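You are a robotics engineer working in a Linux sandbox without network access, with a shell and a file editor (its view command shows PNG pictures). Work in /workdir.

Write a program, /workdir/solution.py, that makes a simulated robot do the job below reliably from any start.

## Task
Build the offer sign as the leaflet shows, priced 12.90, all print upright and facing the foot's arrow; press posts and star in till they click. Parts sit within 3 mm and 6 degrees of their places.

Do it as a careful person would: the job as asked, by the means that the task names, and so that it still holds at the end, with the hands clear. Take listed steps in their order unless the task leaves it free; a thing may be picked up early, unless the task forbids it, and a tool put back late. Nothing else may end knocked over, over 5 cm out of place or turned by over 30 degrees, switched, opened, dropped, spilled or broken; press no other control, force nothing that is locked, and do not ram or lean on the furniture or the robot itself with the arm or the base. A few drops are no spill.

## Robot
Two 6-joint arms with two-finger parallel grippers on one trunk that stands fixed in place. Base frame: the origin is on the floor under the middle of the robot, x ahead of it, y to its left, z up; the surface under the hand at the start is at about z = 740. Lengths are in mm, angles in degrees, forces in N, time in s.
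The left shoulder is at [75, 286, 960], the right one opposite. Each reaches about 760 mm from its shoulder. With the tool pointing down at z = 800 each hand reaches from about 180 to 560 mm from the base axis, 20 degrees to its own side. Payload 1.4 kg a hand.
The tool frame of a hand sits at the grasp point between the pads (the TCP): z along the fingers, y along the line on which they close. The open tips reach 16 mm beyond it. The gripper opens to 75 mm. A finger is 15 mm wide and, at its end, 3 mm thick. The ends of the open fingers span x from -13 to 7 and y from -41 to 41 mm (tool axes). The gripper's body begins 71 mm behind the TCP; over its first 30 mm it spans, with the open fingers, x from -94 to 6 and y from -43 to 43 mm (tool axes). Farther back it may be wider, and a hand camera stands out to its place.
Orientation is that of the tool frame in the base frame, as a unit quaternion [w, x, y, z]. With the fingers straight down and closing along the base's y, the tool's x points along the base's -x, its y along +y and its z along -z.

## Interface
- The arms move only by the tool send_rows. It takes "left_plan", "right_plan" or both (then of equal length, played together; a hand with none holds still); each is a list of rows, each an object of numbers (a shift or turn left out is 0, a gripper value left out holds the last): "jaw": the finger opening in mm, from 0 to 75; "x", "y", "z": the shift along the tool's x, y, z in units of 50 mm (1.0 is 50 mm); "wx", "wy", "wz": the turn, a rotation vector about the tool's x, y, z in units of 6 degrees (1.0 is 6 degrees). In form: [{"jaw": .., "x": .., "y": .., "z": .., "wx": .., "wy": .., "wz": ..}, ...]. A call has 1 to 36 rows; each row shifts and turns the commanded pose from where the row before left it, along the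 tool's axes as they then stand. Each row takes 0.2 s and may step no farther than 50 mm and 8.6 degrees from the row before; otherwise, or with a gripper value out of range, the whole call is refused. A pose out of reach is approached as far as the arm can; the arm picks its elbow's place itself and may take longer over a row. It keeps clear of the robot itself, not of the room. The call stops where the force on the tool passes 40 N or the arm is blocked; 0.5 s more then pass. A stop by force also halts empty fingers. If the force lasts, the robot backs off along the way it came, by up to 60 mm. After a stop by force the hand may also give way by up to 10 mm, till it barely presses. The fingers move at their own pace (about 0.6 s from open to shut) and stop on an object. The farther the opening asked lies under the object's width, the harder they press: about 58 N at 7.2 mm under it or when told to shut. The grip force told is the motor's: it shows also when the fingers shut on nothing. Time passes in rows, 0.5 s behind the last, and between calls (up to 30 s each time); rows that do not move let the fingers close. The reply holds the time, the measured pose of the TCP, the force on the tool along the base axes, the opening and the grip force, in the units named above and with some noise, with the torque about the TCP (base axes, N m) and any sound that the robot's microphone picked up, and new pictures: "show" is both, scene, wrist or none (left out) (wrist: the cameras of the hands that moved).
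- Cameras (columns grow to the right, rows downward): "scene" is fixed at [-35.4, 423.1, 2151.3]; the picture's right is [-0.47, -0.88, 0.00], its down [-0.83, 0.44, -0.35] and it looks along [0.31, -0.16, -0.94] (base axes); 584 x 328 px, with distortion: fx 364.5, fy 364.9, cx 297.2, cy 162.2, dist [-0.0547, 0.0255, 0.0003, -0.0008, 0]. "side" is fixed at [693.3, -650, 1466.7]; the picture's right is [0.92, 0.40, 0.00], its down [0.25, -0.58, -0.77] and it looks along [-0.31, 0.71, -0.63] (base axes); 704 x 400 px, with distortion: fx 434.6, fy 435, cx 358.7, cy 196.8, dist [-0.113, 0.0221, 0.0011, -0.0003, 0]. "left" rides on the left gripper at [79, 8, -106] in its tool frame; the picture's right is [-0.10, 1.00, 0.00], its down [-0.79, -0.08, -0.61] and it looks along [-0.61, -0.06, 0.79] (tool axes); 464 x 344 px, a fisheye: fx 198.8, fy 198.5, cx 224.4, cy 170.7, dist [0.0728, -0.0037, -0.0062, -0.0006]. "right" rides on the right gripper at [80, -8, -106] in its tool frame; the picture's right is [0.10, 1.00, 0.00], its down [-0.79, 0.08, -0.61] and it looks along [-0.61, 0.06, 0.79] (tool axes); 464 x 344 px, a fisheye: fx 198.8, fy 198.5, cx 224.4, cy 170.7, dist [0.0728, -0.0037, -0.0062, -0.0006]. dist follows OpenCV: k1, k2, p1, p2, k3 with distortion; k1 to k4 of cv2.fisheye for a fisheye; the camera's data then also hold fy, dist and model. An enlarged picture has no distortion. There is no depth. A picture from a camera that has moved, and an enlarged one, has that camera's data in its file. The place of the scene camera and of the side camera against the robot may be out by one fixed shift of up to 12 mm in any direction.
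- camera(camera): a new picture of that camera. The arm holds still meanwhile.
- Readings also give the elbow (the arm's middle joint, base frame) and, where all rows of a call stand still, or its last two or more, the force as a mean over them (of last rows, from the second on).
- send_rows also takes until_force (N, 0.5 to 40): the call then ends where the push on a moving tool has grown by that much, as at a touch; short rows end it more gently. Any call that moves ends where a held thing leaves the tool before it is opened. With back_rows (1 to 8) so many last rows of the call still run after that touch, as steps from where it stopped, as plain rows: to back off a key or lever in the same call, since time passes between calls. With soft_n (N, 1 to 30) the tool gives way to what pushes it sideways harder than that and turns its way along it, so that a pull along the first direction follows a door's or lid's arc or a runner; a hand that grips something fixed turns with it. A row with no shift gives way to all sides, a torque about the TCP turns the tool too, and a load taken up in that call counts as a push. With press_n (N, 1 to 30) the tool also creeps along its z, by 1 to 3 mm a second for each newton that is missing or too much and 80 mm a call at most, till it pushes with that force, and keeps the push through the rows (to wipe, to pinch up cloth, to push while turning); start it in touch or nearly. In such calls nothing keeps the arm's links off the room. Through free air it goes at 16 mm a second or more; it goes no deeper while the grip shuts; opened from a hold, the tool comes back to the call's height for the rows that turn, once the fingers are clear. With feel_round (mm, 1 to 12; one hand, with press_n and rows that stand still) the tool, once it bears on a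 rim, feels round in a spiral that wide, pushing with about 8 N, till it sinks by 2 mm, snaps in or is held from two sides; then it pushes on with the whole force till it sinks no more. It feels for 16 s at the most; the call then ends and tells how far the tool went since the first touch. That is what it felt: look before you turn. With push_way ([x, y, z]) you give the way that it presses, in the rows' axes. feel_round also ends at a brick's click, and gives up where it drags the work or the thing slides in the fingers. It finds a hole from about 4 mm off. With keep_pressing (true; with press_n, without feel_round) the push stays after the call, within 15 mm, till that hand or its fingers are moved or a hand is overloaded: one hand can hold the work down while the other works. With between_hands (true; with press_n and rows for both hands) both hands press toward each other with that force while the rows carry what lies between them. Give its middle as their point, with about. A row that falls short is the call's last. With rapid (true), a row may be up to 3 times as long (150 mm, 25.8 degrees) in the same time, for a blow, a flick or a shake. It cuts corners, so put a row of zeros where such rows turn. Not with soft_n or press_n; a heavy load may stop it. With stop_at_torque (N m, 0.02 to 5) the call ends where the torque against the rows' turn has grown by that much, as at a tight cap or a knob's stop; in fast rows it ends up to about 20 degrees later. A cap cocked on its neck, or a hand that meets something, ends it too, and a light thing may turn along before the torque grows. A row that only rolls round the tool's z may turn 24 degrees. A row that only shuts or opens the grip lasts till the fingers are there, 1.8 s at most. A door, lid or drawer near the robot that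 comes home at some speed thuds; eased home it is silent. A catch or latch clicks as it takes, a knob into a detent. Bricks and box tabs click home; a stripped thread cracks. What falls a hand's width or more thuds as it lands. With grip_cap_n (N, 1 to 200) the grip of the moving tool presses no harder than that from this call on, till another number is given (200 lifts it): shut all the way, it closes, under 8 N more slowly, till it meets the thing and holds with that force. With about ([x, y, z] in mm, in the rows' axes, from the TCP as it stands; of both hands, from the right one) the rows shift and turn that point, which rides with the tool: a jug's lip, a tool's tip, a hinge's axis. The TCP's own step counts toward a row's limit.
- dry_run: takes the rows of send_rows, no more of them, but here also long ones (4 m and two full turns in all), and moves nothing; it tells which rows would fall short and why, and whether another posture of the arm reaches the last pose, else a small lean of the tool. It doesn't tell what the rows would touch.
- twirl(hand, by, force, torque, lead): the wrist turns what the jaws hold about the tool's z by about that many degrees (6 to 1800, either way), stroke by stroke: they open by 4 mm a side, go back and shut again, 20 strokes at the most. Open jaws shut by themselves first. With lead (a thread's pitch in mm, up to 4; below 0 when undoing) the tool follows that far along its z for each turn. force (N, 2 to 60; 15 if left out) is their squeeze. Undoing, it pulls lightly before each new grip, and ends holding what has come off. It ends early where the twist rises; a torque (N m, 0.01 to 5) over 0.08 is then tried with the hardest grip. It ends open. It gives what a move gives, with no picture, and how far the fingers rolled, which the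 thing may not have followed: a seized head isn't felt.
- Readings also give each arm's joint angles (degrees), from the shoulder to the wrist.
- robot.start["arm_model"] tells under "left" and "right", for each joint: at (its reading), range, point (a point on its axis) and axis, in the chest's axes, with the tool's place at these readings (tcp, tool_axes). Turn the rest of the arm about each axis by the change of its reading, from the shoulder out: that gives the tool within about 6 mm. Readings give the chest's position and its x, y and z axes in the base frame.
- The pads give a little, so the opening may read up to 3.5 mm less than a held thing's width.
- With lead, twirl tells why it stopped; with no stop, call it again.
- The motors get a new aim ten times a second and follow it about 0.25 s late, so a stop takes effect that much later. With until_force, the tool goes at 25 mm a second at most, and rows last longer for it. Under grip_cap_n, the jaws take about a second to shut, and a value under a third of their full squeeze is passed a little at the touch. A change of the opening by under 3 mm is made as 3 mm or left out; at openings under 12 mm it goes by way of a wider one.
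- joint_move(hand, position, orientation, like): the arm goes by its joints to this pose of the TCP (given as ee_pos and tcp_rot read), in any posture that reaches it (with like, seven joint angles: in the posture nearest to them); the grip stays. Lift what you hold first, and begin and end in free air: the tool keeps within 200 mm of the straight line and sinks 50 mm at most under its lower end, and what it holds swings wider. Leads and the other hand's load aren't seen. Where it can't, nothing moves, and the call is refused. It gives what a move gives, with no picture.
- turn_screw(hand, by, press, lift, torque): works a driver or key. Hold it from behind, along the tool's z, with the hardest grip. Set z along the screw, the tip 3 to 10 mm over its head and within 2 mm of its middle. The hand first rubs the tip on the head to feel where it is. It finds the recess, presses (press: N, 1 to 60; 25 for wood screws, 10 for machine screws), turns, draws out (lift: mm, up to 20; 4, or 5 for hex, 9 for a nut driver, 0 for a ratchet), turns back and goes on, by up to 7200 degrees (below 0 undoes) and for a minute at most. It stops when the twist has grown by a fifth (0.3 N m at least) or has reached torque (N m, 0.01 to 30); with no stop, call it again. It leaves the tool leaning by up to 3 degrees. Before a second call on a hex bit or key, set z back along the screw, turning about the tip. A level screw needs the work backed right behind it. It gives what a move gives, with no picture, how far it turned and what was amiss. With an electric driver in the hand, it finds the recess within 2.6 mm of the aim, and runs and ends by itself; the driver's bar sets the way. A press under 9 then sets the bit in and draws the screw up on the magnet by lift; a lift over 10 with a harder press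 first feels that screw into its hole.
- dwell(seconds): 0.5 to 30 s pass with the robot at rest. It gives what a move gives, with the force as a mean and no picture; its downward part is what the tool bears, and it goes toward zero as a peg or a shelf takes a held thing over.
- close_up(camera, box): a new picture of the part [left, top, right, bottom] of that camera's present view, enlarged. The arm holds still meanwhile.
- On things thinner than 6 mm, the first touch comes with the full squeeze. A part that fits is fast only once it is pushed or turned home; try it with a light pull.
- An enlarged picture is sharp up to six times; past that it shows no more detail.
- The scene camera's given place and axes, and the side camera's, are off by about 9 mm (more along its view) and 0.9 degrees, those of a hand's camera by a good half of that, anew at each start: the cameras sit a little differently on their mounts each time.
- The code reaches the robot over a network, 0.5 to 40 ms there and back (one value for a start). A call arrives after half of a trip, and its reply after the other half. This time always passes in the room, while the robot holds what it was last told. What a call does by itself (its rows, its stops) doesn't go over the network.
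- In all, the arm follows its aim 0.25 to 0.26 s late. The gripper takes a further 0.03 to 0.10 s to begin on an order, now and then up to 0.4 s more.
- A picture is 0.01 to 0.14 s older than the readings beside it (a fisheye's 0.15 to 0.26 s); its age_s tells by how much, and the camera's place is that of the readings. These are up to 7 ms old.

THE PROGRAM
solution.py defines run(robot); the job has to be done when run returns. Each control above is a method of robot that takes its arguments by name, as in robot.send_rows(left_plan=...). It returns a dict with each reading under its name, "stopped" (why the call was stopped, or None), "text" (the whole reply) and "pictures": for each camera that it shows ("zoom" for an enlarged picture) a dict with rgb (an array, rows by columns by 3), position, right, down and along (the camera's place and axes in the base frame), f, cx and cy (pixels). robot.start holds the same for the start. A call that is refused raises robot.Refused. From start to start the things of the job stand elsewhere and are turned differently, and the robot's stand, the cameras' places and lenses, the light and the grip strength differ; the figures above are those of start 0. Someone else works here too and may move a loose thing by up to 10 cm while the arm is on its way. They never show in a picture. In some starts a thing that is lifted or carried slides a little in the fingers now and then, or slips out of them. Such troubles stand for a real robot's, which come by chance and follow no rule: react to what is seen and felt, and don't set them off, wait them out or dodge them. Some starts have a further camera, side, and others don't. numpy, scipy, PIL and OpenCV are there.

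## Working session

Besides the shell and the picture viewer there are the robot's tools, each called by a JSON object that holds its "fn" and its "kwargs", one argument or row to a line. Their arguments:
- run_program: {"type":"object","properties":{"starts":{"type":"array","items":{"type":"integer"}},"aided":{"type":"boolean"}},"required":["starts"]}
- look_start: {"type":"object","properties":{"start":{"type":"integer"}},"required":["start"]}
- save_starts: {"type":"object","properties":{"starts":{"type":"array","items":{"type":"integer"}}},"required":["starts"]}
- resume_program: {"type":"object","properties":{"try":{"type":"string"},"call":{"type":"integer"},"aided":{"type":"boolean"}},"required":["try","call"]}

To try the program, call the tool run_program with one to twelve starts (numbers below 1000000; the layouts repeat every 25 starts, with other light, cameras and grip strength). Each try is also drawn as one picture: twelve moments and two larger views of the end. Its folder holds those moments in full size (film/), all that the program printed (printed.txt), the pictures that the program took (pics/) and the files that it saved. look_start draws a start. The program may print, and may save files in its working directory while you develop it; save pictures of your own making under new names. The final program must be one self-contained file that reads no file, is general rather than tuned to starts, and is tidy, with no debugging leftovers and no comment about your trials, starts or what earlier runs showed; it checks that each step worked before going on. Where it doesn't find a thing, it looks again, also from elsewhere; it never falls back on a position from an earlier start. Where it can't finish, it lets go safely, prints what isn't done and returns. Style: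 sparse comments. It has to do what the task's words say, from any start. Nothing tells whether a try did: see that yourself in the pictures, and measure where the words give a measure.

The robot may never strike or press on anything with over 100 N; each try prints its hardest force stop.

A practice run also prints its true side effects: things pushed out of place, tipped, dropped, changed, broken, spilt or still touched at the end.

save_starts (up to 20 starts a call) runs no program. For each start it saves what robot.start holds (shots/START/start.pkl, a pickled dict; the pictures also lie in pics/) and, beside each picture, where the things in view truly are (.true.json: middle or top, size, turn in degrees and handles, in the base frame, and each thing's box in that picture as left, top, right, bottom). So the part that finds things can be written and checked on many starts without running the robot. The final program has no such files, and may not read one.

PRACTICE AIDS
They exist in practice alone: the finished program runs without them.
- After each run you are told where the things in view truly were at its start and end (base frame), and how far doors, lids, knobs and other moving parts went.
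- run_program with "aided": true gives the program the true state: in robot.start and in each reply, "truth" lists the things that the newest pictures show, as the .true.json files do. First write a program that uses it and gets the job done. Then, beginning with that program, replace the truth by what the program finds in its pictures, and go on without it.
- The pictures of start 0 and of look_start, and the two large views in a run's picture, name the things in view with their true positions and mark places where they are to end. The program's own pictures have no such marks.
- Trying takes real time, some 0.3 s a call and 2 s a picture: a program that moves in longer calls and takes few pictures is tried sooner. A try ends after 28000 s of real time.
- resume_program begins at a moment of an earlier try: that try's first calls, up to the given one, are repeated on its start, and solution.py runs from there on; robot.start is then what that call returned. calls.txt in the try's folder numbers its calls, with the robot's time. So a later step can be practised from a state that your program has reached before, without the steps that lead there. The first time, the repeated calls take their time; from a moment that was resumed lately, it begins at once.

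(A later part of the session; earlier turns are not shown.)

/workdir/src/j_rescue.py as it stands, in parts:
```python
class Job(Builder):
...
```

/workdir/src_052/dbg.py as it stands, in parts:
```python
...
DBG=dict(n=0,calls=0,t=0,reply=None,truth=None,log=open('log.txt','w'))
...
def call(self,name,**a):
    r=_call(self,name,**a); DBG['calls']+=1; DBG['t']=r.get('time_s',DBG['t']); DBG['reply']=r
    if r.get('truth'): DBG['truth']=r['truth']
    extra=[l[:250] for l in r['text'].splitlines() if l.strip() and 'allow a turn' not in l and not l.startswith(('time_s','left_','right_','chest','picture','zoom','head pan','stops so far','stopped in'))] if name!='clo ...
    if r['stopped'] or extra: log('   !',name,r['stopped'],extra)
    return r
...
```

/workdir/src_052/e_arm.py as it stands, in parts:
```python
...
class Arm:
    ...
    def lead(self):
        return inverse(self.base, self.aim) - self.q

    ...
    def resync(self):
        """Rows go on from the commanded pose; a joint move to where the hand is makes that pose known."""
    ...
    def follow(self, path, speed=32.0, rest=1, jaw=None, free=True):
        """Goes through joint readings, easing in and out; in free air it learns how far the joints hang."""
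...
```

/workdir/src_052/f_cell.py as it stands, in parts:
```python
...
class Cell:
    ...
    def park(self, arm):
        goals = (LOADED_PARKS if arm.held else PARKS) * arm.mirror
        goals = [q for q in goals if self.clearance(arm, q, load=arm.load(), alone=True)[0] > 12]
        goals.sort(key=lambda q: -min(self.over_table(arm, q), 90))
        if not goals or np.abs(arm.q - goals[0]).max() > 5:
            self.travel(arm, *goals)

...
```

```bash
cd /workdir && ls runs | tail -8; for s in 41 66; do echo "=== $s"; grep -n -i -B14 -A4 'stopped' runs/054_start$s/log.txt | cut -c1-230 | head -70; done
```

```text
052_start22
052_start23
052_start24
054_start38
054_start41
054_start66
054_start91
055_start91
=== 41
118-[228 525s] press 17 [  0.    5.8   3.6   7.1 -10.   -0. ] True most 17
119-[234 531s]   fit#55 seated d3.8 foot 79/75 tileb 68/59 tile 69/69 postb 64/64 post 81/80 tile 56/56 tile 34/34
120-[234 531s] seated [-0.  -0.  -0.   0.1 -0.  -0. ] [-0.  -0.  -0.   0.1 -0.  -0. ]
121-[234 531s] == name slat left m15 x60 z32 yaw180 p10 r3 s36 [1. 0.]
122-[240 546s]   fit#57 near d5.6 leaf 91/91 slatb 83/71 names 55/55 heads 59/59 star 30/30 pricc 60/43
123-[242 548s]   fit#58 close d0.5 names 6/6 heads 12/12 star 19/19
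124-[242 548s]   fit#59 close d2.4 names 44/44 heads 53/53 star 52/52
125-[246 553s] grasp miss [ 0.6 -0.1 -1.5 -0.1 -0.2  0.1]
126-[247 555s] shut 4.0 [ 0.3 -1.8 -1.5  0.4 -0.2  0.1]
127-[249 560s]    glide miss left [-13.3  -0.4 -27. ] want [ -0.9  77.9  14.   81.2 -12.6 -87.5] q [ -1.   74.8  26.5  75.  -12.7 -87.9] lead [-0.2  1.3 -1.5  6.1 -0.4 -0.1] bias [ 0.  -0.7  0.5 -0.2  0.2 -0.1]
128-[249 560s] lifted 4.0
129-[250 560s]   fit#60 held d1.1 slatb 18/16 names 65/65 heads 0/0 star 5/5
130-[250 560s]     guesses [ 9.1  4.  -2.9 -0.5 -4.4]
131-[250 560s] in hand [ 1.   0.1 -1.1  0.  -0.4 -0.1]
132:[251 563s]    ! send_rows stopped in row 12 (left hand): the force on the tool passed its limit at 40 N (the readings are from after the stop); the commanded pose is now the measured one []
133:[251 563s] TROUBLE the left arm was stopped: stopped in row 12 (left hand): the force on the tool passed its limit at 40 N (the readings are from after the stop); the commanded pose is now the measured one 
134-[263 579s]   fit#61 stock d2.0 foot 79/77 slatb 41/21 tileb 84/84 tile 50/50 tile 54/54 tile 58/58 tile 63/63 tile 63/63 tile 69/69 postb 88/85 post 54/50 post 59/54 pricc 55/55 leaf 75/71 names 77/77 heads 9/9 star 1/1
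135-[263 579s]   fit#64 search d2.0 foot 80/77 tileb 84/84 tile 50/50 tile 54/54 tile 58/58 tile 63/63 tile 64/64 tile 69/69 postb 88/85 post 54/49 post 59/54 pricc 55/55 slatb 66/55 leaf 75/71 names 76/76 heads 45/45 star 7/7
136-[263 579s] stock [('slat block', False, array([-13. ,  -0.5,   0.1]))]
137-[263 579s] == name slat left m19 x60 z32 yaw180 p10 r0 s36 [1. 0.]
=== 66
303-[613 1091s]   fit#148 close d1.5 slatb 90/90 star 62/62
304-[616 1095s] grasp miss [ 0.3 -0.4  1.5  0.2  0.1 -0. ]
305-[617 1096s] shut 4.3 [ 1.   0.7  1.7 -0.1  0.4 -0.2]
306-[621 1101s] drag [625.1 345.9 -90.8] [609.4 345.8 -90.7] tilt 3.1 z 743.1 [ 3.2  0.2 -0.3]
307-[625 1106s] drag [608.1 345.9 -90.7] [609.4 345.8 -90.7] tilt 0.3 z 739.2 [-4.6  0.6 -0.3]
308-[630 1115s]    glide miss left [26.1 -0.1 -0.6] want [ 0.1 59.6 34.5 86.6 -2.  93.3] q [ 0.1 59.2 35.2 79.9 -1.9 93.3] lead [-0.1  1.  -1.3  6.7 -0.   0. ] bias [ 0.   0.1 -0.4  0.9  0.1  0. ]
309-[631 1115s]   fit#149 left d0.9 slatb 91/91 star 9/9
310-[631 1115s] slat block at [610.3 346.  -90.5] [371.0, 84.0, 757.0]
311-[631 1115s] == star left m25 x0 z52 yaw-0 p10 r0 s0 [-1. -1.]
312-[634 1118s]   fit#150 near d3.0 leaf 75/75 foot 57/57 slatb 82/78 star 48/48 post 68/68
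313-[635 1121s]    glide miss left [ 42.6   4.8 -53.2] want [ 3.7 77.  13.6 95.8  8.  96.9] q [ 3.9 75.6 27.7 73.3  8.  96.7] lead [ 0.2  2.  -3.3 14.2  0.1  0.5] bias [-0.   0.7 -1.4  1.9  0.   0. ]
314-[636 1121s]   fit#151 close d0.1 star 0/0
315-[636 1121s]   fit#152 close d0.1 star 0/0
316-[636 1121s] TROUBLE the star is not where it was 
317:[637 1122s]    ! send_rows stopped in row 3 (left hand): the force on the tool passed its limit at 40 N (the readings are from after the stop); the commanded pose is now the measured one []
318:[637 1122s] TROUBLE the left arm was stopped: stopped in row 3 (left hand): the force on the tool passed its limit at 40 N (the readings are from after the stop); the commanded pose is now the measured one 
319:[640 1126s]    ! send_rows stopped in row 2 (left hand): the force on the tool passed its limit at 40 N (the readings are from after the stop); the commanded pose is now the measured one []
320:[640 1126s] TROUBLE the left arm was stopped: stopped in row 2 (left hand): the force on the tool passed its limit at 40 N (the readings are from after the stop); the commanded pose is now the measured one 
321-[647 1138s]    glide miss left [-0.3 -0.6 15.1] want [ 4.  60.1 46.  73.   7.8 96.7] q [ 3.9 59.7 43.2 76.   7.8 96.6] lead [ 0.3  0.2  0.8 -0.6  0.1  0.4] bias [-0.   0.7 -1.4  1.9  0.   0. ]
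322-[648 1140s]    glide miss left [27.   2.5  1.5] want [ 4.4 61.3 34.5 83.6  7.7 97.1] q [ 4.5 62.4 32.1 79.   7.9 97.1] lead [ 0.2  0.4  0.5  6.6 -0.1  0.3] bias [-0.   0.7 -1.4  1.9  0.   0. ]
323-[656 1152s]   fit#153 stock d2.0 leaf 86/83 foot 78/78 slatb 28/12 star 8/8 tileb 92/92 tile 51/48 tile 63/63 postb 91/90 post 50/50 post 49/49 top  52/51 pricc 42/42
324-[656 1152s]   fit#156 search d3.0 leaf 87/83 foot 78/78 tileb 92/92 tile 51/48 tile 63/63 postb 91/90 post 50/50 post 49/49 top  52/51 pricc 42/42 slatb 72/72 star 8/8
```

```bash
cd /workdir && cat src/j_rescue.py src/k_run.py; sed -n 262,302p src/g_plan.py
```

```text
class Job(Builder):
    def which_way(self, step, views):
        """The turn of a part's frame that fits these views best, and whether that is sure."""
        part, before, trials = step.part, step.part.local, []
        scene = self.things + self.hands()
        for T in step.kind.turns:
            part.local, belief = before @ T, Belief()
            belief.loosen(part, (2.5, 2.5, 4, 2, 2, 2), pivot=middle_of(part.shape))
            fit = Fit(belief, [(view, [part]) for view in views], scene, 600)
            match = max(step.mark.match(view, part.pose, scene) for view in views) if step.mark else 0
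            trials.append((fit.evidence(part) + 100 * max(match - 0.6, 0), match, T))
        log('  which way', np.array([t[0] for t in trials]), np.array([100 * t[1] for t in trials]))
        (score, match, T), *others = sorted(trials, key=lambda trial: -trial[0])
        part.local = before
        return T, all(match > max(other[1] + 0.15, 0.55) if step.mark else score > other[0] + 4 for other in others)

    def check_print(self, step):
        """Looks from either side which way round a part stands; if that stays open, it is settled in the hand."""
        part, points = step.part, outline(step.part)
        for way in ((0, -1, 1.2), (0, 1, 1.2), (0.4, -1, 0.8)):
            arm = self.visit(points, part.pose[:3, :3] @ way)
            if arm:
                self.look([arm], points, self.family(part.chain()[-1]), tag='print')
                T, sure = self.which_way(step, [self.picture(arm, points)])
                if sure:
                    part.local = part.local @ T
                    return
        self.fallen.add(part)

    def places(self, step):
        """Where a part may stand inside other things: each with its parent and its pose there."""
        places = [self.homes[step.part]] if step.part in self.homes else []
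        if step.way and step.way.corner is not None:
            host, seat = self.host(step)
            places += [(host, seat @ shift(z=z)) for z in np.arange(0, step.depth, 5)]
        return places

    def close_in(self, hull, part):
        """Adds near views of where the part seems to lie to the hull, and returns them."""
        views, points = [], outline(part)
        for arm, way in itertools.product(sorted(self.arms, key=lambda arm: norm(arm.base[:3, 3] - points.mean(0))),
                                          ((0, 0, 1), (-0.5, 0.9, 1), (-0.5, -0.9, 1))):
            if len(views) < 3 and self.face(arm, points, [way]):
                self.register(self.panorama(arm), 500)
                views.append(self.picture(arm, np.r_[points + 20, points - 20]).freeze())
                hull.add(views[-1], self.without(part) + self.hands())
        for arm in self.arms:
            self.park(arm)
        return views

    def hunt(self, step):
        """Finds a part that has fallen."""
        part, hull = step.part, Hull(step.part.shape, self.things, self.table)
        for view in itertools.chain(self.overview(), *map(self.tour, self.arms)):
            hull.add(view.freeze(), self.things + self.hands())
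        guess, lying = hull.likeliest()
        places = [(hull.rate((parent.pose @ local)[None])[0], parent, local) for parent, local in self.places(step)]
        score, parent, local = max(places, key=lambda place: place[0], default=(-1, None, None))
        log('hunt', part.name, '%.2f' % guess, 'place %.2f' % score); keep(self, hull, 'far')
        self.things, middle = self.things + [part], middle_of(part.shape)
        if score > max(guess - 0.1, 0.25):
            part.parent, part.local = parent, local
            self.belief.loosen(part, 2 * SEATED, keep=0)
            step.entered = parent not in self.blocks
            return self.fallen.discard(part)
        step.entered = False
        for _ in range(3):
            if guess < -0.1:
                break
            part.local = lying
            views = self.close_in(hull, part)
            score, part.local = hull.rest(apply(lying, middle)[:2])
            keep(self, hull, 'near')
            if views:
                part.local = part.local @ self.which_way(step, views)[0]
                self.belief.loosen(part, (2.5, 2.5, 2.5, 2, 2, 2), 0, middle)
                fit = self.fit([(view, [part]) for view in views]); trace(fit, 'found')
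                log('found', '%.2f %.2f' % (score, fit.support(part)), apply(part.pose, middle), 'up', 10 * part.pose[2, :3], 'true', [t['centre'] for n, T in truths().items() for t in T if part.name.split()[-1] in n and norm(apply(part.pose, middle) - t['centre']) < 60])
                if score > -0.1 and fit.support(part) + score / 2 > 0.45:
                    if np.all(np.abs(delta(laid(part.shape, part.local), part.local)) < 2.5):
                        part.local = laid(part.shape, part.local)
                    return self.belief.loosen(part, (2, 2, 2, 1, 1, 1), 0, middle)
            hull.rule_out(apply(part.local, middle)[:2])
            guess, lying = hull.likeliest()
        self.lose(part)
        raise Trouble(f'the {part.name} has fallen and is not to be found')

    def touch(self, arm, touch, part, force):
        """Presses the shut fingertips down on a part."""
        self.park(self.other(arm))
        self.travel(arm, arm.posture(shift(z=40) @ part.pose @ touch), jaw=0)
        self.look([arm], outline(part), [part], doubt=lambda: self.belief.loosen(part, 6 * SEATED), tag='touch')
        self.glide(arm, shift(z=10) @ part.pose @ touch, 8, rest=2)
        self.settle(arm, shift(z=10) @ part.pose @ touch, 2, PAD, 3)
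        self.glide(arm, part.pose @ touch, 5, free=False)
        arm.bear(arm.strain(-force * EZ, arm.hand.pose[:3, 3]), 3, 2)
        log('touch', delta(part.pose @ touch, arm.hand.pose))

    def lift_off(self, arm):
        arm.relax()
        self.glide(arm, shift(z=40) @ arm.hand.pose, 8, free=False)

    def push_home(self, step):
        """Frees a part that has jammed in the grooves; tells the cameras that see it then."""
        step.pressed += 1
        push = best_push(self, step.part)
        if push:
            self.touch(*push, step.part, 3 + 3 * step.pressed)
            self.lift_off(push[0])
        arm = self.visit(outline(step.part), *apply(turn(z=yaw_of(self.foot.pose)), [(0, 1, 0.6), (0, -1, 0.6)]))
        return [arm] if arm else []

    def rake(self, part, holds):
        """Draws a fallen part along under the shut fingertips."""
        try:
            arm, touch, move = best_raking(self, part, holds)
            self.touch(arm, touch, part, 5)
        finally:
            self.lose(part)
        path = many(lambda t: shift(*t * move) @ arm.hand.pose, np.linspace(0, 1, int(norm(move) / 6) + 1)[1:])
        q = arm.posture(path)
        arm.play(q, arm.strain(3 * move / norm(move) - 5 * EZ, path[:, :3, 3], q=q), 2)
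        log('raked', delta(path[-1], arm.hand.pose))
        self.lift_off(arm)

    def identify(self, step):
        """Shows a part to the other hand's camera, side by side, till it is sure which way round it is held."""
        part, arm, shown = step.part, step.way.arm, []
        watcher, face = self.other(arm), step.mark.corner if step.mark else np.eye(4)
        toward = np.array([-0.4, -arm.mirror[0], 0.6])
        sides = [-(part.local @ T @ face)[:3, 1] for T in step.kind.turns]
        for side in sides if len(sides) > 1 else ():
            if any(side @ other > 0.7 for other in shown):
                continue
            shown.append(side)
            self.park(watcher)
            q = self.stations(arm)
            H = arm.links(q)[-1]
            merit = H[:, :3, :3] @ side @ toward - np.abs(H[:, 1, 3]) / 1000 - np.abs(q - arm.q).sum(1) / 2000
            self.travel(arm, *q[np.argsort(-merit)[:4]])
            if self.face(watcher, outline(part), [arm.hand.pose[:3, :3] @ side]):
                self.check_grip(step, self.arms, outline(part), tag='show')
                T, sure = self.which_way(step, [self.picture(eye, outline(part)) for eye in self.arms])
                part.local, step.way = part.local @ T, step.way._replace(grip=inv(T) @ step.way.grip)
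                self.shake(step, IN_HAND, keep=0)
                if sure:
                    break
        else:
            if len(sides) > 1:
                raise Trouble(f'it is not clear which way round the {part.name} is')
        self.fallen.discard(part)

    def regrip(self, step):
        """Gets a part, however it lies or is held, into a grip that it can be put in with."""
        part, relay = step.part, Relay(self, step)
        if part.parent not in self.hands():
            way = relay.lift(self.arms)
            for _ in range(3):
                if part.parent is None and (way is None or way.merit < -25 or step.misses > 2):
                    self.rake(part, relay.holds)
                    self.hunt(step)
                    way, step.misses = relay.lift(self.arms), 0
            if way is None:
                raise Trouble(f'no hand can take up the {part.name}')
            log('== lift', way.arm.side, way.index, 'm%.0f' % way.merit, 'tilt %.0f' % (180 - tilt_of(part.pose @ way.take)))
            self.pick(step, way)
        if part in self.fallen:
            self.identify(step)
        for _ in range(4):
            arm, (index, off) = step.way.arm, relay.nearest(inv(part.local))
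            step.way = step.way._replace(index=index, grip=relay.holds[index])
            log('  holds', arm.side, index, 'off %.1f' % off, 'direct %.0f' % relay.direct[arm][index], 'value %.0f' % relay.values[arm][index])
            if off < 12 and not self.precarious(step) and relay.direct[arm][index] >= relay.values[arm][index] - 5 > -np.inf:
                return
            meeting = relay.meeting(arm)
            if meeting is None:
                return
            log('== pass', meeting[1].arm.side, meeting[1].index, 'm%.0f' % meeting[1].merit)
            self.park(self.other(arm))
            self.travel(arm, meeting[0])
            self.check_grip(step, [arm], outline(part), tag='offer')
            self.pick(step, meeting[1])

    def put_in(self, step):
        """Takes a part to its seat; tells the cameras that see it there, or none if it has not got so far."""
        if step.part in self.fallen or step.part.parent in self.hands() and self.precarious(step):
            self.regrip(step)
        if step.part.parent in self.blocks:
            self.place_block(step)
        way = self.choose(step)
        for remedy in (self.place_foot, lambda: self.regrip(step))[::-1 if step.part.parent in self.hands() else 1]:
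            if way is None or way.merit < 0:
                remedy()
                way = self.choose(step)
        if step is not self.undone()[0]:
            return []
        if way is None:
            raise Trouble(f'no hand can bring the {step.part.name} to its seat')
        if way.arm.held is step.part:
            step.way = way
        else:
            self.pick(step, way)
        eyes = self.watch(step)[0] if step.entered else self.insert(step)
        if eyes:
            self.lower(step)
            self.let_go(step)
        step.values[step.indices == way.index] -= 4  # should it come to another try
        return eyes

    def do(self, step):
        for _ in range(4):
            eyes = self.push_home(step) if step.entered and step.kind.jams and step.pressed < 3 else self.put_in(step)
            step.done = bool(eyes) and self.seated(step, eyes)
            if step is not next(iter(self.undone()), None):
                return
        raise Trouble(f'the {step.part.name} does not go home')

    def retreat(self, arm):
        """Takes a hand, with the part that it may hold, out of whatever it is at."""
        arm.relax()
        step = next((step for step in self.steps if step.part is arm.held), None)
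        if arm.held in (self.foot, *self.blocks):
            self.leave(arm)
        elif step and arm.opening < 2:
            self.lose(arm.held)
            arm.held, arm.weight = None, 0.0
        elif step and step.way.corner is not None and self.depth(step) > min(0.6 * step.depth, 30) and norm(self.tip(step)[:2]) < 6:
            self.let_go(step)
        elif not arm.held and self.clearance(arm, arm.q)[0] < 10:
            arm.hold(3, jaw=min(arm.opening + 12, 75))
        for _ in range(8):
            if self.clearance(arm, arm.q, load=arm.load(), alone=bool(arm.held))[0] < 15:
                G = arm.hand.pose
                inward = (arm.base - G)[:3, 3] * [1, 1, 0]
                ways = [EZ, 0.7 * (EZ + inward / norm(inward)), -G[:3, 2]][:3 - bool(arm.held)]
                ways = np.array([[shift(*d * way) @ G for d in (12, 25)] for way in ways])
                free = [self.clearance(arm, q, load=arm.load()).sum() + 5 * min(room(q[1]), 0) for q in arm.posture(ways)]
                self.glide(arm, ways[np.argmax(free), 1], 8, free=False)

    def recover(self):
        """Frees the hands of all but the part whose turn it is, and looks where everything is."""
        for arm in sorted(self.arms, key=lambda arm: bool(arm.held)):
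            self.retreat(arm)
        for arm in self.arms:
            if arm.held and arm.held is not self.undone()[0].part:
                self.put_down(arm)
        self.take_stock()

    def persist(self, action, *arguments):
        for attempt in range(TRIES):
            try:
                if attempt:
                    self.recover()
                for step in self.undone():
                    if step.part not in self.things:
                        self.hunt(step)
                return action(*arguments)
            except (Trouble, ValueError, self.robot.Refused) as trouble:
                log('TROUBLE', trouble, '' if isinstance(trouble, Trouble) else traceback.format_exc())
                if attempt == TRIES - 1:
                    raise

    def put_down(self, arm):
        """Sets what a hand holds on a free piece of the table, as low as it can lie."""
        part, count = arm.held, 4000
        sides = np.array([laid(part.shape, pose(R=R)) for R in SIDES])[self.rng.integers(24, size=count)]
        places = flats(self.rng.uniform((250, -400, 0), (650, 450, 360), (count, 3))) @ shift(z=-TABLE) @ sides
        q = arm.posture(np.stack([shift(z=z) @ places @ inv(part.local) for z in (2, 30)], axis=1))
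        fit = (room(q).min(1) > 3) & (inset(self.table, places[:, :3, 3]) > 120)
        places, q = places[fit], q[fit]
        merit = gaps(*arm.balls(q[:, 0], load=arm.load()), self.without(part), 30, 0) - 0.1 * spread(places, middle_of(part.shape)[None])[:, 0, 2]
        best = np.argmax(merit + 5 * np.minimum(self.clearance(arm, q[:, 0], alone=True), 3))
        self.park(self.other(arm))
        self.travel(arm, q[best, 1])
        self.glide(arm, shift(z=-2) @ places[best] @ inv(part.local), 6, free=False, rest=3)
        self.release(arm, part, SPARE, True)
        self.fallen.add(part)

    def build(self):
        self.persist(self.survey)
        self.list_steps(self.persist(self.read_tiles))
        for step in self.steps:
            if step.mark and step.kind is not TILE_KIND:
                self.persist(self.check_print, step)
        self.persist(self.take_stock)
        self.persist(self.place_foot)
        for _ in range(2 * len(self.steps)):
            if not self.undone():
                return
            self.persist(self.do, self.undone()[0])
        raise Trouble('parts keep coming loose')

    def withdraw(self):
        """Leaves both hands empty and clear of the work."""
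        for action, arm in itertools.product((self.retreat, self.put_down, self.park), self.arms):
            try:
                if arm.held or action != self.put_down:
                    action(arm)
            except (Trouble, self.robot.Refused) as trouble:
                print('While leaving off:', trouble)
def run(robot):
    job = Job(robot)
    try:
        job.build()
        print('The sign is built.')
    except Exception as trouble:
        print('Had to stop:', trouble)
        print('Not done:', ', '.join(step.part.name for step in job.undone()) or 'the whole sign')
    job.withdraw()
        cell, part, options = self.cell, self.step.part, []
        things = cell.without(part)
        for arm in arms:
            G = part.pose @ self.holds
            q = arm.posture(np.stack([G, G @ shift(z=-40), shift(z=25) @ G], axis=1))
            merit = ease(room(q).min(1) + 1) + self.sound + np.maximum(self.values[arm], -90) / 3 - 0.05 * slant(G)
            for k in np.flatnonzero(np.isfinite(merit)):
                backs, opening = np.arange(0, 13.0), self.widths[k] + SPARE
                free = hand_gaps(many(lambda back: G[k] @ shift(z=-back), backs), opening, things) > -0.3
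                back = backs[free.argmax()]
                if free.any() and pinches(part.shape, self.holds[k] @ shift(z=-back)):
                    lifted = arm.posture(G[k] @ shift(z=-back - 6))
                    gap = cell.clearance(arm, np.r_[[lifted], q[k, 1:]], opening, things=things, alone=True).min()
                    take = self.holds[k] @ shift(z=2.5 - back if back else 0)  # down till the tips touch
                    options.append(Way(merit[k] + leeway(gap) - 0.3 * back, arm, k, take, take, None, None, 0))
        best = max(options, key=lambda way: way.merit, default=None)
        return best if best and np.isfinite(best.merit) else None

    def meeting(self, giver):
        """The giver's posture and the other hand's way for the best hand-over, or None."""
        cell, part, taker = self.cell, self.step.part, self.cell.other(giver)
        balls = hand_beads(round(giver.opening) + SPARE)
        balls = np.concatenate([np.c_[apply(inv(part.local) @ shift(z=-back), balls[:, :3]), balls[:, 3]] for back in (0, 25, 50)])
        value = self.passes(balls) + self.values[taker]
        ks, q = np.argsort(-value)[:40], cell.stations(giver)
        H = giver.links(q)[-1]
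        G = (H @ part.local)[:, None] @ self.holds[ks]
        Q = taker.posture(np.stack([G, G @ shift(z=-60)], axis=2))
        q = np.stack([q, giver.posture(H @ shift(z=-50))], axis=1)
        merit = value[ks] + ease(room(Q).min(-1) - 4) + (ease(room(q).min(-1) - 4) - 0.015 * (H[:, 2, 3] - TABLE))[:, None]
        best = (-np.inf, None, None)
        for i, j in zip(*np.unravel_index(np.argsort(-merit, axis=None)[:400], merit.shape)):
            if merit[i, j] + 10 > best[0]:
                (P, r), (S, s) = giver.balls(q[i], shoulder=True), taker.balls(Q[i, j], 40, shoulder=True)
                between = min(apart(P[:, r > 30], r[r > 30], S, s).min(), apart(S[:, s > 30], s[s > 30], P, r).min())
                gap = cell.clearance(taker, Q[i, j], 40, things=cell.without(part), alone=True).min()
                total = merit[i, j] + leeway(between / 4) + leeway(gap / 4)
                if total > best[0]:
                    best = total, q[i, 0], Way(total, taker, ks[j], self.holds[ks[j]], self.holds[ks[j]], None, None, 0)
        return best[1:] if best[2] else None
```

```bash
cd /workdir && cat t23.py t24.py t12.py ed.py; cat src/a_geom.py | sed -n 1,117p; ls runs/054_start41 | grep ck_
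```

```text
from t12 import *
for path in ['049_start%d/ck_*step8'%s for s in (76,77,78,81,82)]+['050_start103/ck_*step8','050_start106/ck_*step8']:
  j=job(path); st=j.steps[8]; b=st.part.parent; L=b.local; out=[]
  for d in (-60,-45,-30,-15,0,15,30,45):
    b.local=L@shift(y=-d); t0=time.time(); w,T=st.takes(j,j.left,j.without(st.part)); k=w.argmax()
    out.append('%.0f:%.1f/r%.0f'%(norm((st.part.pose-j.left.base)[:2,3]),w[k],norm(delta(T[k],st.kind.grips[k])[3:])))
  print(path,(j.left.root.local-j.left.base)[:2,3].round(),*out,'%.2fs'%(time.time()-t0))
from t12 import *
from multiprocessing import Pool
def f(run):
  out=[]
  for k in (0,1,2,4,5,6,7,8,10):
    try: j=job(run+'/ck_*step%d'%k)
    except Exception as e: out.append('x'); continue
    st=j.steps[k]
    out.append('%.0f'%max(st.takes(j,a,j.without(st.part))[0].max() for a in j.arms) if st.part.parent in j.blocks else '-')
  return run,out
if __name__=='__main__':
  for r in Pool(4).map(f,['049_start%d'%s for s in range(75,87)]+['050_start112']): print(*r)
from ck import *
from mock import show
def job(path):
    j,e,c=load('runs/'+path+'.b64'); j.list_steps(e['figs'])
    for s,d in zip(j.steps,e['st']): s.__dict__.update({k:v for k,v in d.items() if k!='allowed' or len(v)==len(s.rows)})
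    return j
if __name__=='__main__':
  for p in sys.argv[1:]:
    j=job(p); print(p,planar(j.foot.pose),j.walls.local[:2,3],[a.offsets().round(1) for a in j.arms],[(a.root.local-a.base)[:3,3].round() for a in j.arms])
    O=Outlook(j,[])
    O.total(O.exact,j.foot.pose[None],np.zeros(1))
    for st in O.steps:
        off,things,_=O.offers(st)
        print('  ',show(j,st,st.best(j,j.foot.pose,*O.offers(st))),{a.side[0]:(int(np.isfinite(t).sum()),round(float(t.max()),1),round(float(st.merits(a,t,j.foot.pose[None]).max()),1),round(float(st.merits(a,0*np.nan_to_num(t,neginf=0)+12,j.foot.pose[None]).max()),1)) for a,(t,_) in off.items()})
def sub(p,*pairs):
    p='/workdir/'+p; s=open(p).read()
    for a,b in zip(pairs[::2],pairs[1::2]):
        assert s.count(a)==1,(p,a,s.count(a)); s=s.replace(a,b)
    open(p,'w').write(s)
def between(p,a,b,new):
    p='/workdir/'+p; s=open(p).read(); assert s.count(a)==1,(p,a,s.count(a)); i=s.index(a); k=s.index(b,i+1) if b else len(s)
    open(p,'w').write(s[:i]+new+s[k:])
"""Builds the offer sign with two soft arms, guided by edge models fitted to the hand cameras' pictures."""
import copy
import functools
import itertools
import re
from typing import NamedTuple

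import cv2
import numpy as np
from scipy.ndimage import maximum_filter1d
from scipy.sparse.csgraph import dijkstra
from scipy.spatial import ConvexHull, KDTree
from scipy.spatial.distance import cdist
from scipy.spatial.transform import Rotation


class Trouble(Exception):
    """A step did not work out."""


# ---------------------------------------------------------------- poses (mm, degrees)

DEG = np.pi / 180
EX, EZ = np.eye(3)[::2]
TABLE = 740.0


def rot(v):
    return cv2.Rodrigues(np.asarray(v, float) * DEG)[0]


def rotvec(R):
    v = np.array([R[2, 1] - R[1, 2], R[0, 2] - R[2, 0], R[1, 0] - R[0, 1]]) / 2
    s, c = np.linalg.norm(v), (np.trace(R) - 1) / 2
    if s < 1e-6 and c < 0:
        return cv2.Rodrigues(np.ascontiguousarray(R))[0].ravel() / DEG
    return v * np.arctan2(s, c) / max(s, 1e-12) / DEG


def pose(p=(0, 0, 0), R=None):
    M = np.eye(4)
    M[:3, 3] = p
    if R is not None:
        M[:3, :3] = R
    return M


def shift(x=0.0, y=0.0, z=0.0):
    return pose((x, y, z))


def turn(x=0.0, y=0.0, z=0.0, about=(0, 0, 0)):
    R = rot((x, y, z))
    return pose(about - R @ np.asarray(about, float), R)


def inv(M):
    return pose(-M[:3, :3].T @ M[:3, 3], M[:3, :3].T)


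def many(make, *values):
    return np.array([make(*v) for v in itertools.product(*values)])


def spread(poses, P):
    """The points in each of the poses."""
    return P[:, :3] @ np.swapaxes(poses[..., :3, :3], -1, -2) + poses[..., None, :3, 3]


def apply(M, P):
    return np.asarray(P, float) @ M[:3, :3].T + M[:3, 3]


def nudge(d):
    return pose(d[:3], rot(d[3:]))


def delta(A, B):
    """B as seen from A: shift and rotation vector."""
    D = inv(A) @ B
    return np.r_[D[:3, 3], rotvec(D[:3, :3])]


def blend(A, B, t):
    return A @ nudge(delta(A, B) * t)


def flat(x, y, yaw, z=TABLE):
    return pose((x, y, z), rot((0, 0, yaw)))


def in_axes(R, sigmas):
    """Uncertainties along and about one frame's axes, restated for those in which that frame's turn is R."""
    return np.abs(np.kron(np.eye(2), R[:3, :3])) @ sigmas


def yaw_of(M):
    return np.arctan2(M[1, 0], M[0, 0]) / DEG


def wrap(a):
    return (a + 180) % 360 - 180


def norm(v):
    return float(np.linalg.norm(v))


def cross(a, b):
    return a[..., [1, 2, 0]] * b[..., [2, 0, 1]] - a[..., [2, 0, 1]] * b[..., [1, 2, 0]]


def tool(p, yaw=0.0, pitch=0.0, roll=0.0):
    """Fingers down, the camera toward -x turned by yaw; pitch leans them away from the camera's side."""
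    return pose(p, rot((0, 0, yaw)) @ rot((0, -pitch, 0)) @ rot((roll, 0, 0)) @ np.diag([-1.0, 1, -1]))


ck_0128_step0.b64
ck_0186_step1.b64
ck_0234_step2.b64
ck_0290_step3.b64
ck_0341_step4.b64
ck_0385_step5.b64
ck_0431_step6.b64
ck_0477_step7.b64
ck_0518_step8.b64
ck_0586_step9.b64
ck_0627_step10.b64
o_019_stock_scene.jpg
o_020_stock_scene.jpg
o_021_stock_scene.jpg
o_061_stock_scene.jpg
o_062_stock_scene.jpg
o_063_stock_scene.jpg
```

```bash
cd /workdir && cat > ex/e11.py <<'EOF'
def run(robot):
    j=Job(robot); a=j.left
    j.park(j.right); j.park(a)
    a.resync(); a.follow([np.array([0,10,80,70,0,90.])],rest=3)
    def show(tag):
        r=DBG['reply']; print(tag,'q',a.q,'lead',a.lead(),'F',np.array(r['left_ft_force']),'T',np.array(r['left_torque']),'miss',(a.aim-a.reading)[:3,3])
    for q in ([0,20,70,86,0,90],[0,20,50,86,0,90],[0,20,40,86,0,90],[0,20,30,86,0,90],[0,20,25,86,0,90],[0,20,25,70,0,90],[0,20,25,50,0,90],[0,20,25,80,30,90],[0,40,25,80,0,90],[0,40,25,86,0,90],[0,55,25,80,0,90],[0,55,25,86,0,90]):
        try:
            a.follow([np.array(q,float)],14,rest=3,free=False); show(q)
        except Trouble as e: print(q,e); show('  ')
    print(DBG['reply']['text'])
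    print(robot.dry_run(left_plan=[{}])['text'])
    G=a.aim; x,y,z,w=Rotation.from_matrix(G[:3,:3]).as_quat()
    try:
        r=j.call('joint_move',hand='left',position=G[:3,3].tolist(),orientation=[w,x,y,z]); show('joint_move'); print(r['text'])
    except Exception as e: print(e)
EOF
python3 mk.py src/dbg.py ex/e11.py
```

```text
(no output)
```

{"fn": "run_program", "kwargs": {
  "starts": [91],
  "aided": true
}}

```text
start 91: the program ran to its end; ended at 57 s after 21 calls; force stops 0; side effects: none; picture: runs/056_start91/film.png
truly, at the start (base frame, mm): sign foot middle [551.0, 130.0, 757.0], turned 0.0 degrees; name slat middle [606.0, 352.0, 769.0], turned -90.0 degrees; header slat middle [661.0, 351.0, 769.0], turned -90.0 degrees; price cassette middle [472.0, 335.0, 778.0], turned -75.0 degrees; figure nine tile middle [390.0, -143.0, 780.0], turned -90.0 degrees; figure one tile middle [390.0, -283.0, 780.0], turned -90.0 degrees; figure zero tile middle [454.0, -143.0, 780.0], turned -90.0 degrees; figure two tile middle [454.0, -213.0, 780.0], turned -90.0 degrees; top rail middle [358.0, 99.0, 749.0], turned 108.0 degrees; sign post middle [582.0, -397.0, 846.0], turned -127.0 degrees; sign post middle [630.0, -333.0, 846.0], turned -127.0 degrees; sale star middle [551.0, 352.0, 788.0], turned -90.0 degrees; figure seven tile middle [454.0, -283.0, 780.0], turned -90.0 degrees; figure five tile middle [390.0, -213.0, 780.0], turned -90.0 degrees; end cap middle [399.0, -682.0, 751.0], turned -178.0 degrees; end cap middle [459.0, -682.0, 751.0], turned -178.0 degrees
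truly, at the end (base frame, mm): sign foot middle [551.0, 130.0, 757.0], turned 0.0 degrees; name slat middle [606.0, 352.0, 769.0], turned -90.0 degrees; header slat middle [661.0, 351.0, 769.0], turned -90.0 degrees; price cassette middle [472.0, 335.0, 778.0], turned -75.0 degrees; figure nine tile middle [390.0, -143.0, 780.0], turned -90.0 degrees; figure one tile middle [390.0, -283.0, 780.0], turned -90.0 degrees; figure zero tile middle [454.0, -143.0, 780.0], turned -90.0 degrees; figure two tile middle [454.0, -213.0, 780.0], turned -90.0 degrees; top rail middle [358.0, 99.0, 749.0], turned 108.0 degrees; sign post middle [582.0, -397.0, 846.0], turned -127.0 degrees; sign post middle [630.0, -333.0, 846.0], turned -127.0 degrees; sale star middle [551.0, 352.0, 788.0], turned -90.0 degrees; slat block middle [606.0, 352.0, 750.0], turned -90.0 degrees; leaflet middle [859.0, 289.0, 873.0], turned -83.0 degrees
. 0.] miss [ 2.6  0.  -0.6]
[0, 20, 25, 80, 30, 90] q [-0.2 20.9 25.5 80.6 29.9 90.2] lead [-0.2 -0.4 -0.5  0.   0.6  0.1] F [3.5 1.2 4. ] T [0.  0.1 0.1] miss [-3.5 -3.   6.3]
[0, 40, 25, 80, 0, 90] q [ 0.2 41.2 22.8 77.6 -0.3 89.8] lead [ 0.1 -0.7  1.7  2.  -0.2 -0.1] F [-2.7 -0.2 -2.1] T [ 0.  -0.3 -0. ] miss [-10.1   1.3  -8.8]
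[0, 40, 25, 86, 0, 90] q [-0.2 40.6 24.2 79.7  0.2 90.2] lead [-0.2 -1.6  1.1  6.9  0.3  0.2] F [ 4.1  0.9 -0.1] T [ 0.  -0.7 -0. ] miss [-29.5  -2.5  -8.4]
[0, 55, 25, 80, 0, 90] q [ 0.1 56.3 25.7 74.8  0.1 90. ] lead [ 0.2 -0.8 -0.2  5.9 -0.3 -0.3] F [-28.1  -0.1 -13.9] T [-0.  -0.8 -0. ] miss [-23.1   2.4   0.2]
[0, 55, 25, 86, 0, 90] q [ 0.  55.2 23.8 76.5 -0.3 89.9] lead [-0.1 -1.2  0.7 10.1 -0.2 -0.1] F [ 4.6  0.6 -0.5] T [-0.  -0.9  0. ] miss [-42.2  -0.   -6.5]
time_s: 56.5
left_ee_pos: [625.3, 344.8, 997.0]
left_tcp_rot: [0.148, 0.69, 0.692, 0.151]
left_ft_force: [4.6, 0.6, -0.5]
left_mean force: [1.5, 0.07, -3.18]
left_torque: [-0.01, -0.95, 0.0]
left_gripper_width: 75.0
left_grasp_force: 0.0
left_joint angles: [0.0, 55.3, 0.0, 23.8, 76.5, 90.3, -89.9]
left_elbow: [297.2, 299.9, 1110.1]
right_ee_pos: [53.2, -468.6, 1095.6]
right_tcp_rot: [0.167, 0.701, 0.671, -0.173]
right_ft_force: [0.8, -1.1, 1.0]
right_mean force: [0.28, -0.59, 1.06]
right_torque: [0.0, 0.03, 0.01]
right_gripper_width: 75.0
right_grasp_force: 0.1
right_joint angles: [-92.5, -30.4, 0.0, 100.2, 82.4, 89.8, 0.0]
right_elbow: [64.9, -186.1, 1188.0]
left joints allow a turn about the tool's z of: [20.0, 0.0]
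chest position: [-0.0, -0.1, 959.9]
chest axes: [[1.0, 0.0, 0.0], [0.0, 1.0, 0.0], [0.0, 0.0, 1.0]]
every row is in reach
joint_move q [-0.  54.6 25.  77.4 -0.3 89.9] lead [-0.  -0.6 -0.5  9.3 -0.2 -0.1] F [ 5.4  0.  -1.8] T [-0.  -0.8  0. ] miss [-36.2   0.4  -4.8]
time_s: 57.3
left_ee_pos: [619.3, 344.4, 995.3]
left_tcp_rot: [0.14, 0.692, 0.694, 0.143]
left_ft_force: [5.4, 0.0, -1.8]
left_torque: [-0.01, -0.77, 0.0]
left_gripper_width: 75.0
left_grasp_force: 0.1
left_joint angles: [0.0, 54.5, 0.0, 25.1, 77.3, 90.3, -89.9]
left_elbow: [295.0, 299.9, 1113.2]
right_ee_pos: [53.3, -468.6, 1095.6]
right_tcp_rot: [0.167, 0.701, 0.671, -0.173]
right_ft_force: [0.1, -0.8, -0.4]
right_torque: [-0.02, 0.01, 0.01]
right_gripper_width: 75.0
right_grasp_force: 0.1
right_joint angles: [-92.5, -30.4, 0.0, 100.2, 82.4, 89.8, 0.0]
right_elbow: [64.9, -186.1, 1188.0]
chest position: [-0.0, -0.1, 959.9]
chest axes: [[1.0, 0.0, 0.0], [0.0, 1.0, 0.0], [0.0, 0.0, 1.0]]
```

```bash
cd /workdir && head -14 runs/056_start91/printed.txt
```

```text
[0, 20, 70, 86, 0, 90] q [ 0.1 19.8 70.3 85.7  0.3 90. ] lead [ 0.1  0.7 -0.8  1.   0.2 -0. ] F [-4.3 -0.2 -3. ] T [-0.  -0.1 -0. ] miss [-0.8  0.1 -1.1]
[0, 20, 50, 86, 0, 90] q [ 0.  20.3 49.7 85.2 -0.3 90. ] lead [-0.1  0.2 -0.2  1.5 -0.2  0.1] F [-3.5  0.5 -4.2] T [-0.  -0.2  0. ] miss [-4.7 -0.  -2.9]
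[0, 20, 40, 86, 0, 90] q [ 0.  19.8 39.9 84.6  0.5 90.2] lead [-0.1 -0.5 -0.4  2.  -0.  -0.1] F [ 1.8  0.1 -0.8] T [-0.  -0.2  0. ] miss [-8.6 -0.9  0.6]
[0, 20, 30, 86, 0, 90] q [-0.1 19.8 30.  83.9 -0.2 89.8] lead [-0.1  0.4 -0.5  2.8 -0.3 -0.1] F [-3.3 -0.1 -6. ] T [ 0.  -0.3 -0. ] miss [-6.5 -0.1 -8.6]
[0, 20, 25, 86, 0, 90] q [ 0.1 21.7 23.9 83.9  0.2 90.1] lead [ 0.1 -1.2  0.6  2.7  0.2  0.3] F [4.4 0.7 4. ] T [ 0.  -0.2 -0. ] miss [-12.8   0.2  -3.5]
[0, 20, 25, 70, 0, 90] q [-0.2 19.8 23.8 70.7 -0.3 90.1] lead [-0.  -0.8  1.6 -1.1 -0.  -0.1] F [ 1.2 -0.3  1.7] T [ 0.  0. -0.] miss [ 0.1 -0.2  0.2]
[0, 20, 25, 50, 0, 90] q [ 0.2 19.7 25.1 50.3  0.5 89.8] lead [ 0.   0.2  0.3 -0.7  0.  -0.1] F [ 0.3 -1.2  1.9] T [0. 0. 0.] miss [ 2.6  0.  -0.6]
[0, 20, 25, 80, 30, 90] q [-0.2 20.9 25.5 80.6 29.9 90.2] lead [-0.2 -0.4 -0.5  0.   0.6  0.1] F [3.5 1.2 4. ] T [0.  0.1 0.1] miss [-3.5 -3.   6.3]
[0, 40, 25, 80, 0, 90] q [ 0.2 41.2 22.8 77.6 -0.3 89.8] lead [ 0.1 -0.7  1.7  2.  -0.2 -0.1] F [-2.7 -0.2 -2.1] T [ 0.  -0.3 -0. ] miss [-10.1   1.3  -8.8]
[0, 40, 25, 86, 0, 90] q [-0.2 40.6 24.2 79.7  0.2 90.2] lead [-0.2 -1.6  1.1  6.9  0.3  0.2] F [ 4.1  0.9 -0.1] T [ 0.  -0.7 -0. ] miss [-29.5  -2.5  -8.4]
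[0, 55, 25, 80, 0, 90] q [ 0.1 56.3 25.7 74.8  0.1 90. ] lead [ 0.2 -0.8 -0.2  5.9 -0.3 -0.3] F [-28.1  -0.1 -13.9] T [-0.  -0.8 -0. ] miss [-23.1   2.4   0.2]
[0, 55, 25, 86, 0, 90] q [ 0.  55.2 23.8 76.5 -0.3 89.9] lead [-0.1 -1.2  0.7 10.1 -0.2 -0.1] F [ 4.6  0.6 -0.5] T [-0.  -0.9  0. ] miss [-42.2  -0.   -6.5]
time_s: 56.5
left_ee_pos: [625.3, 344.8, 997.0]
```

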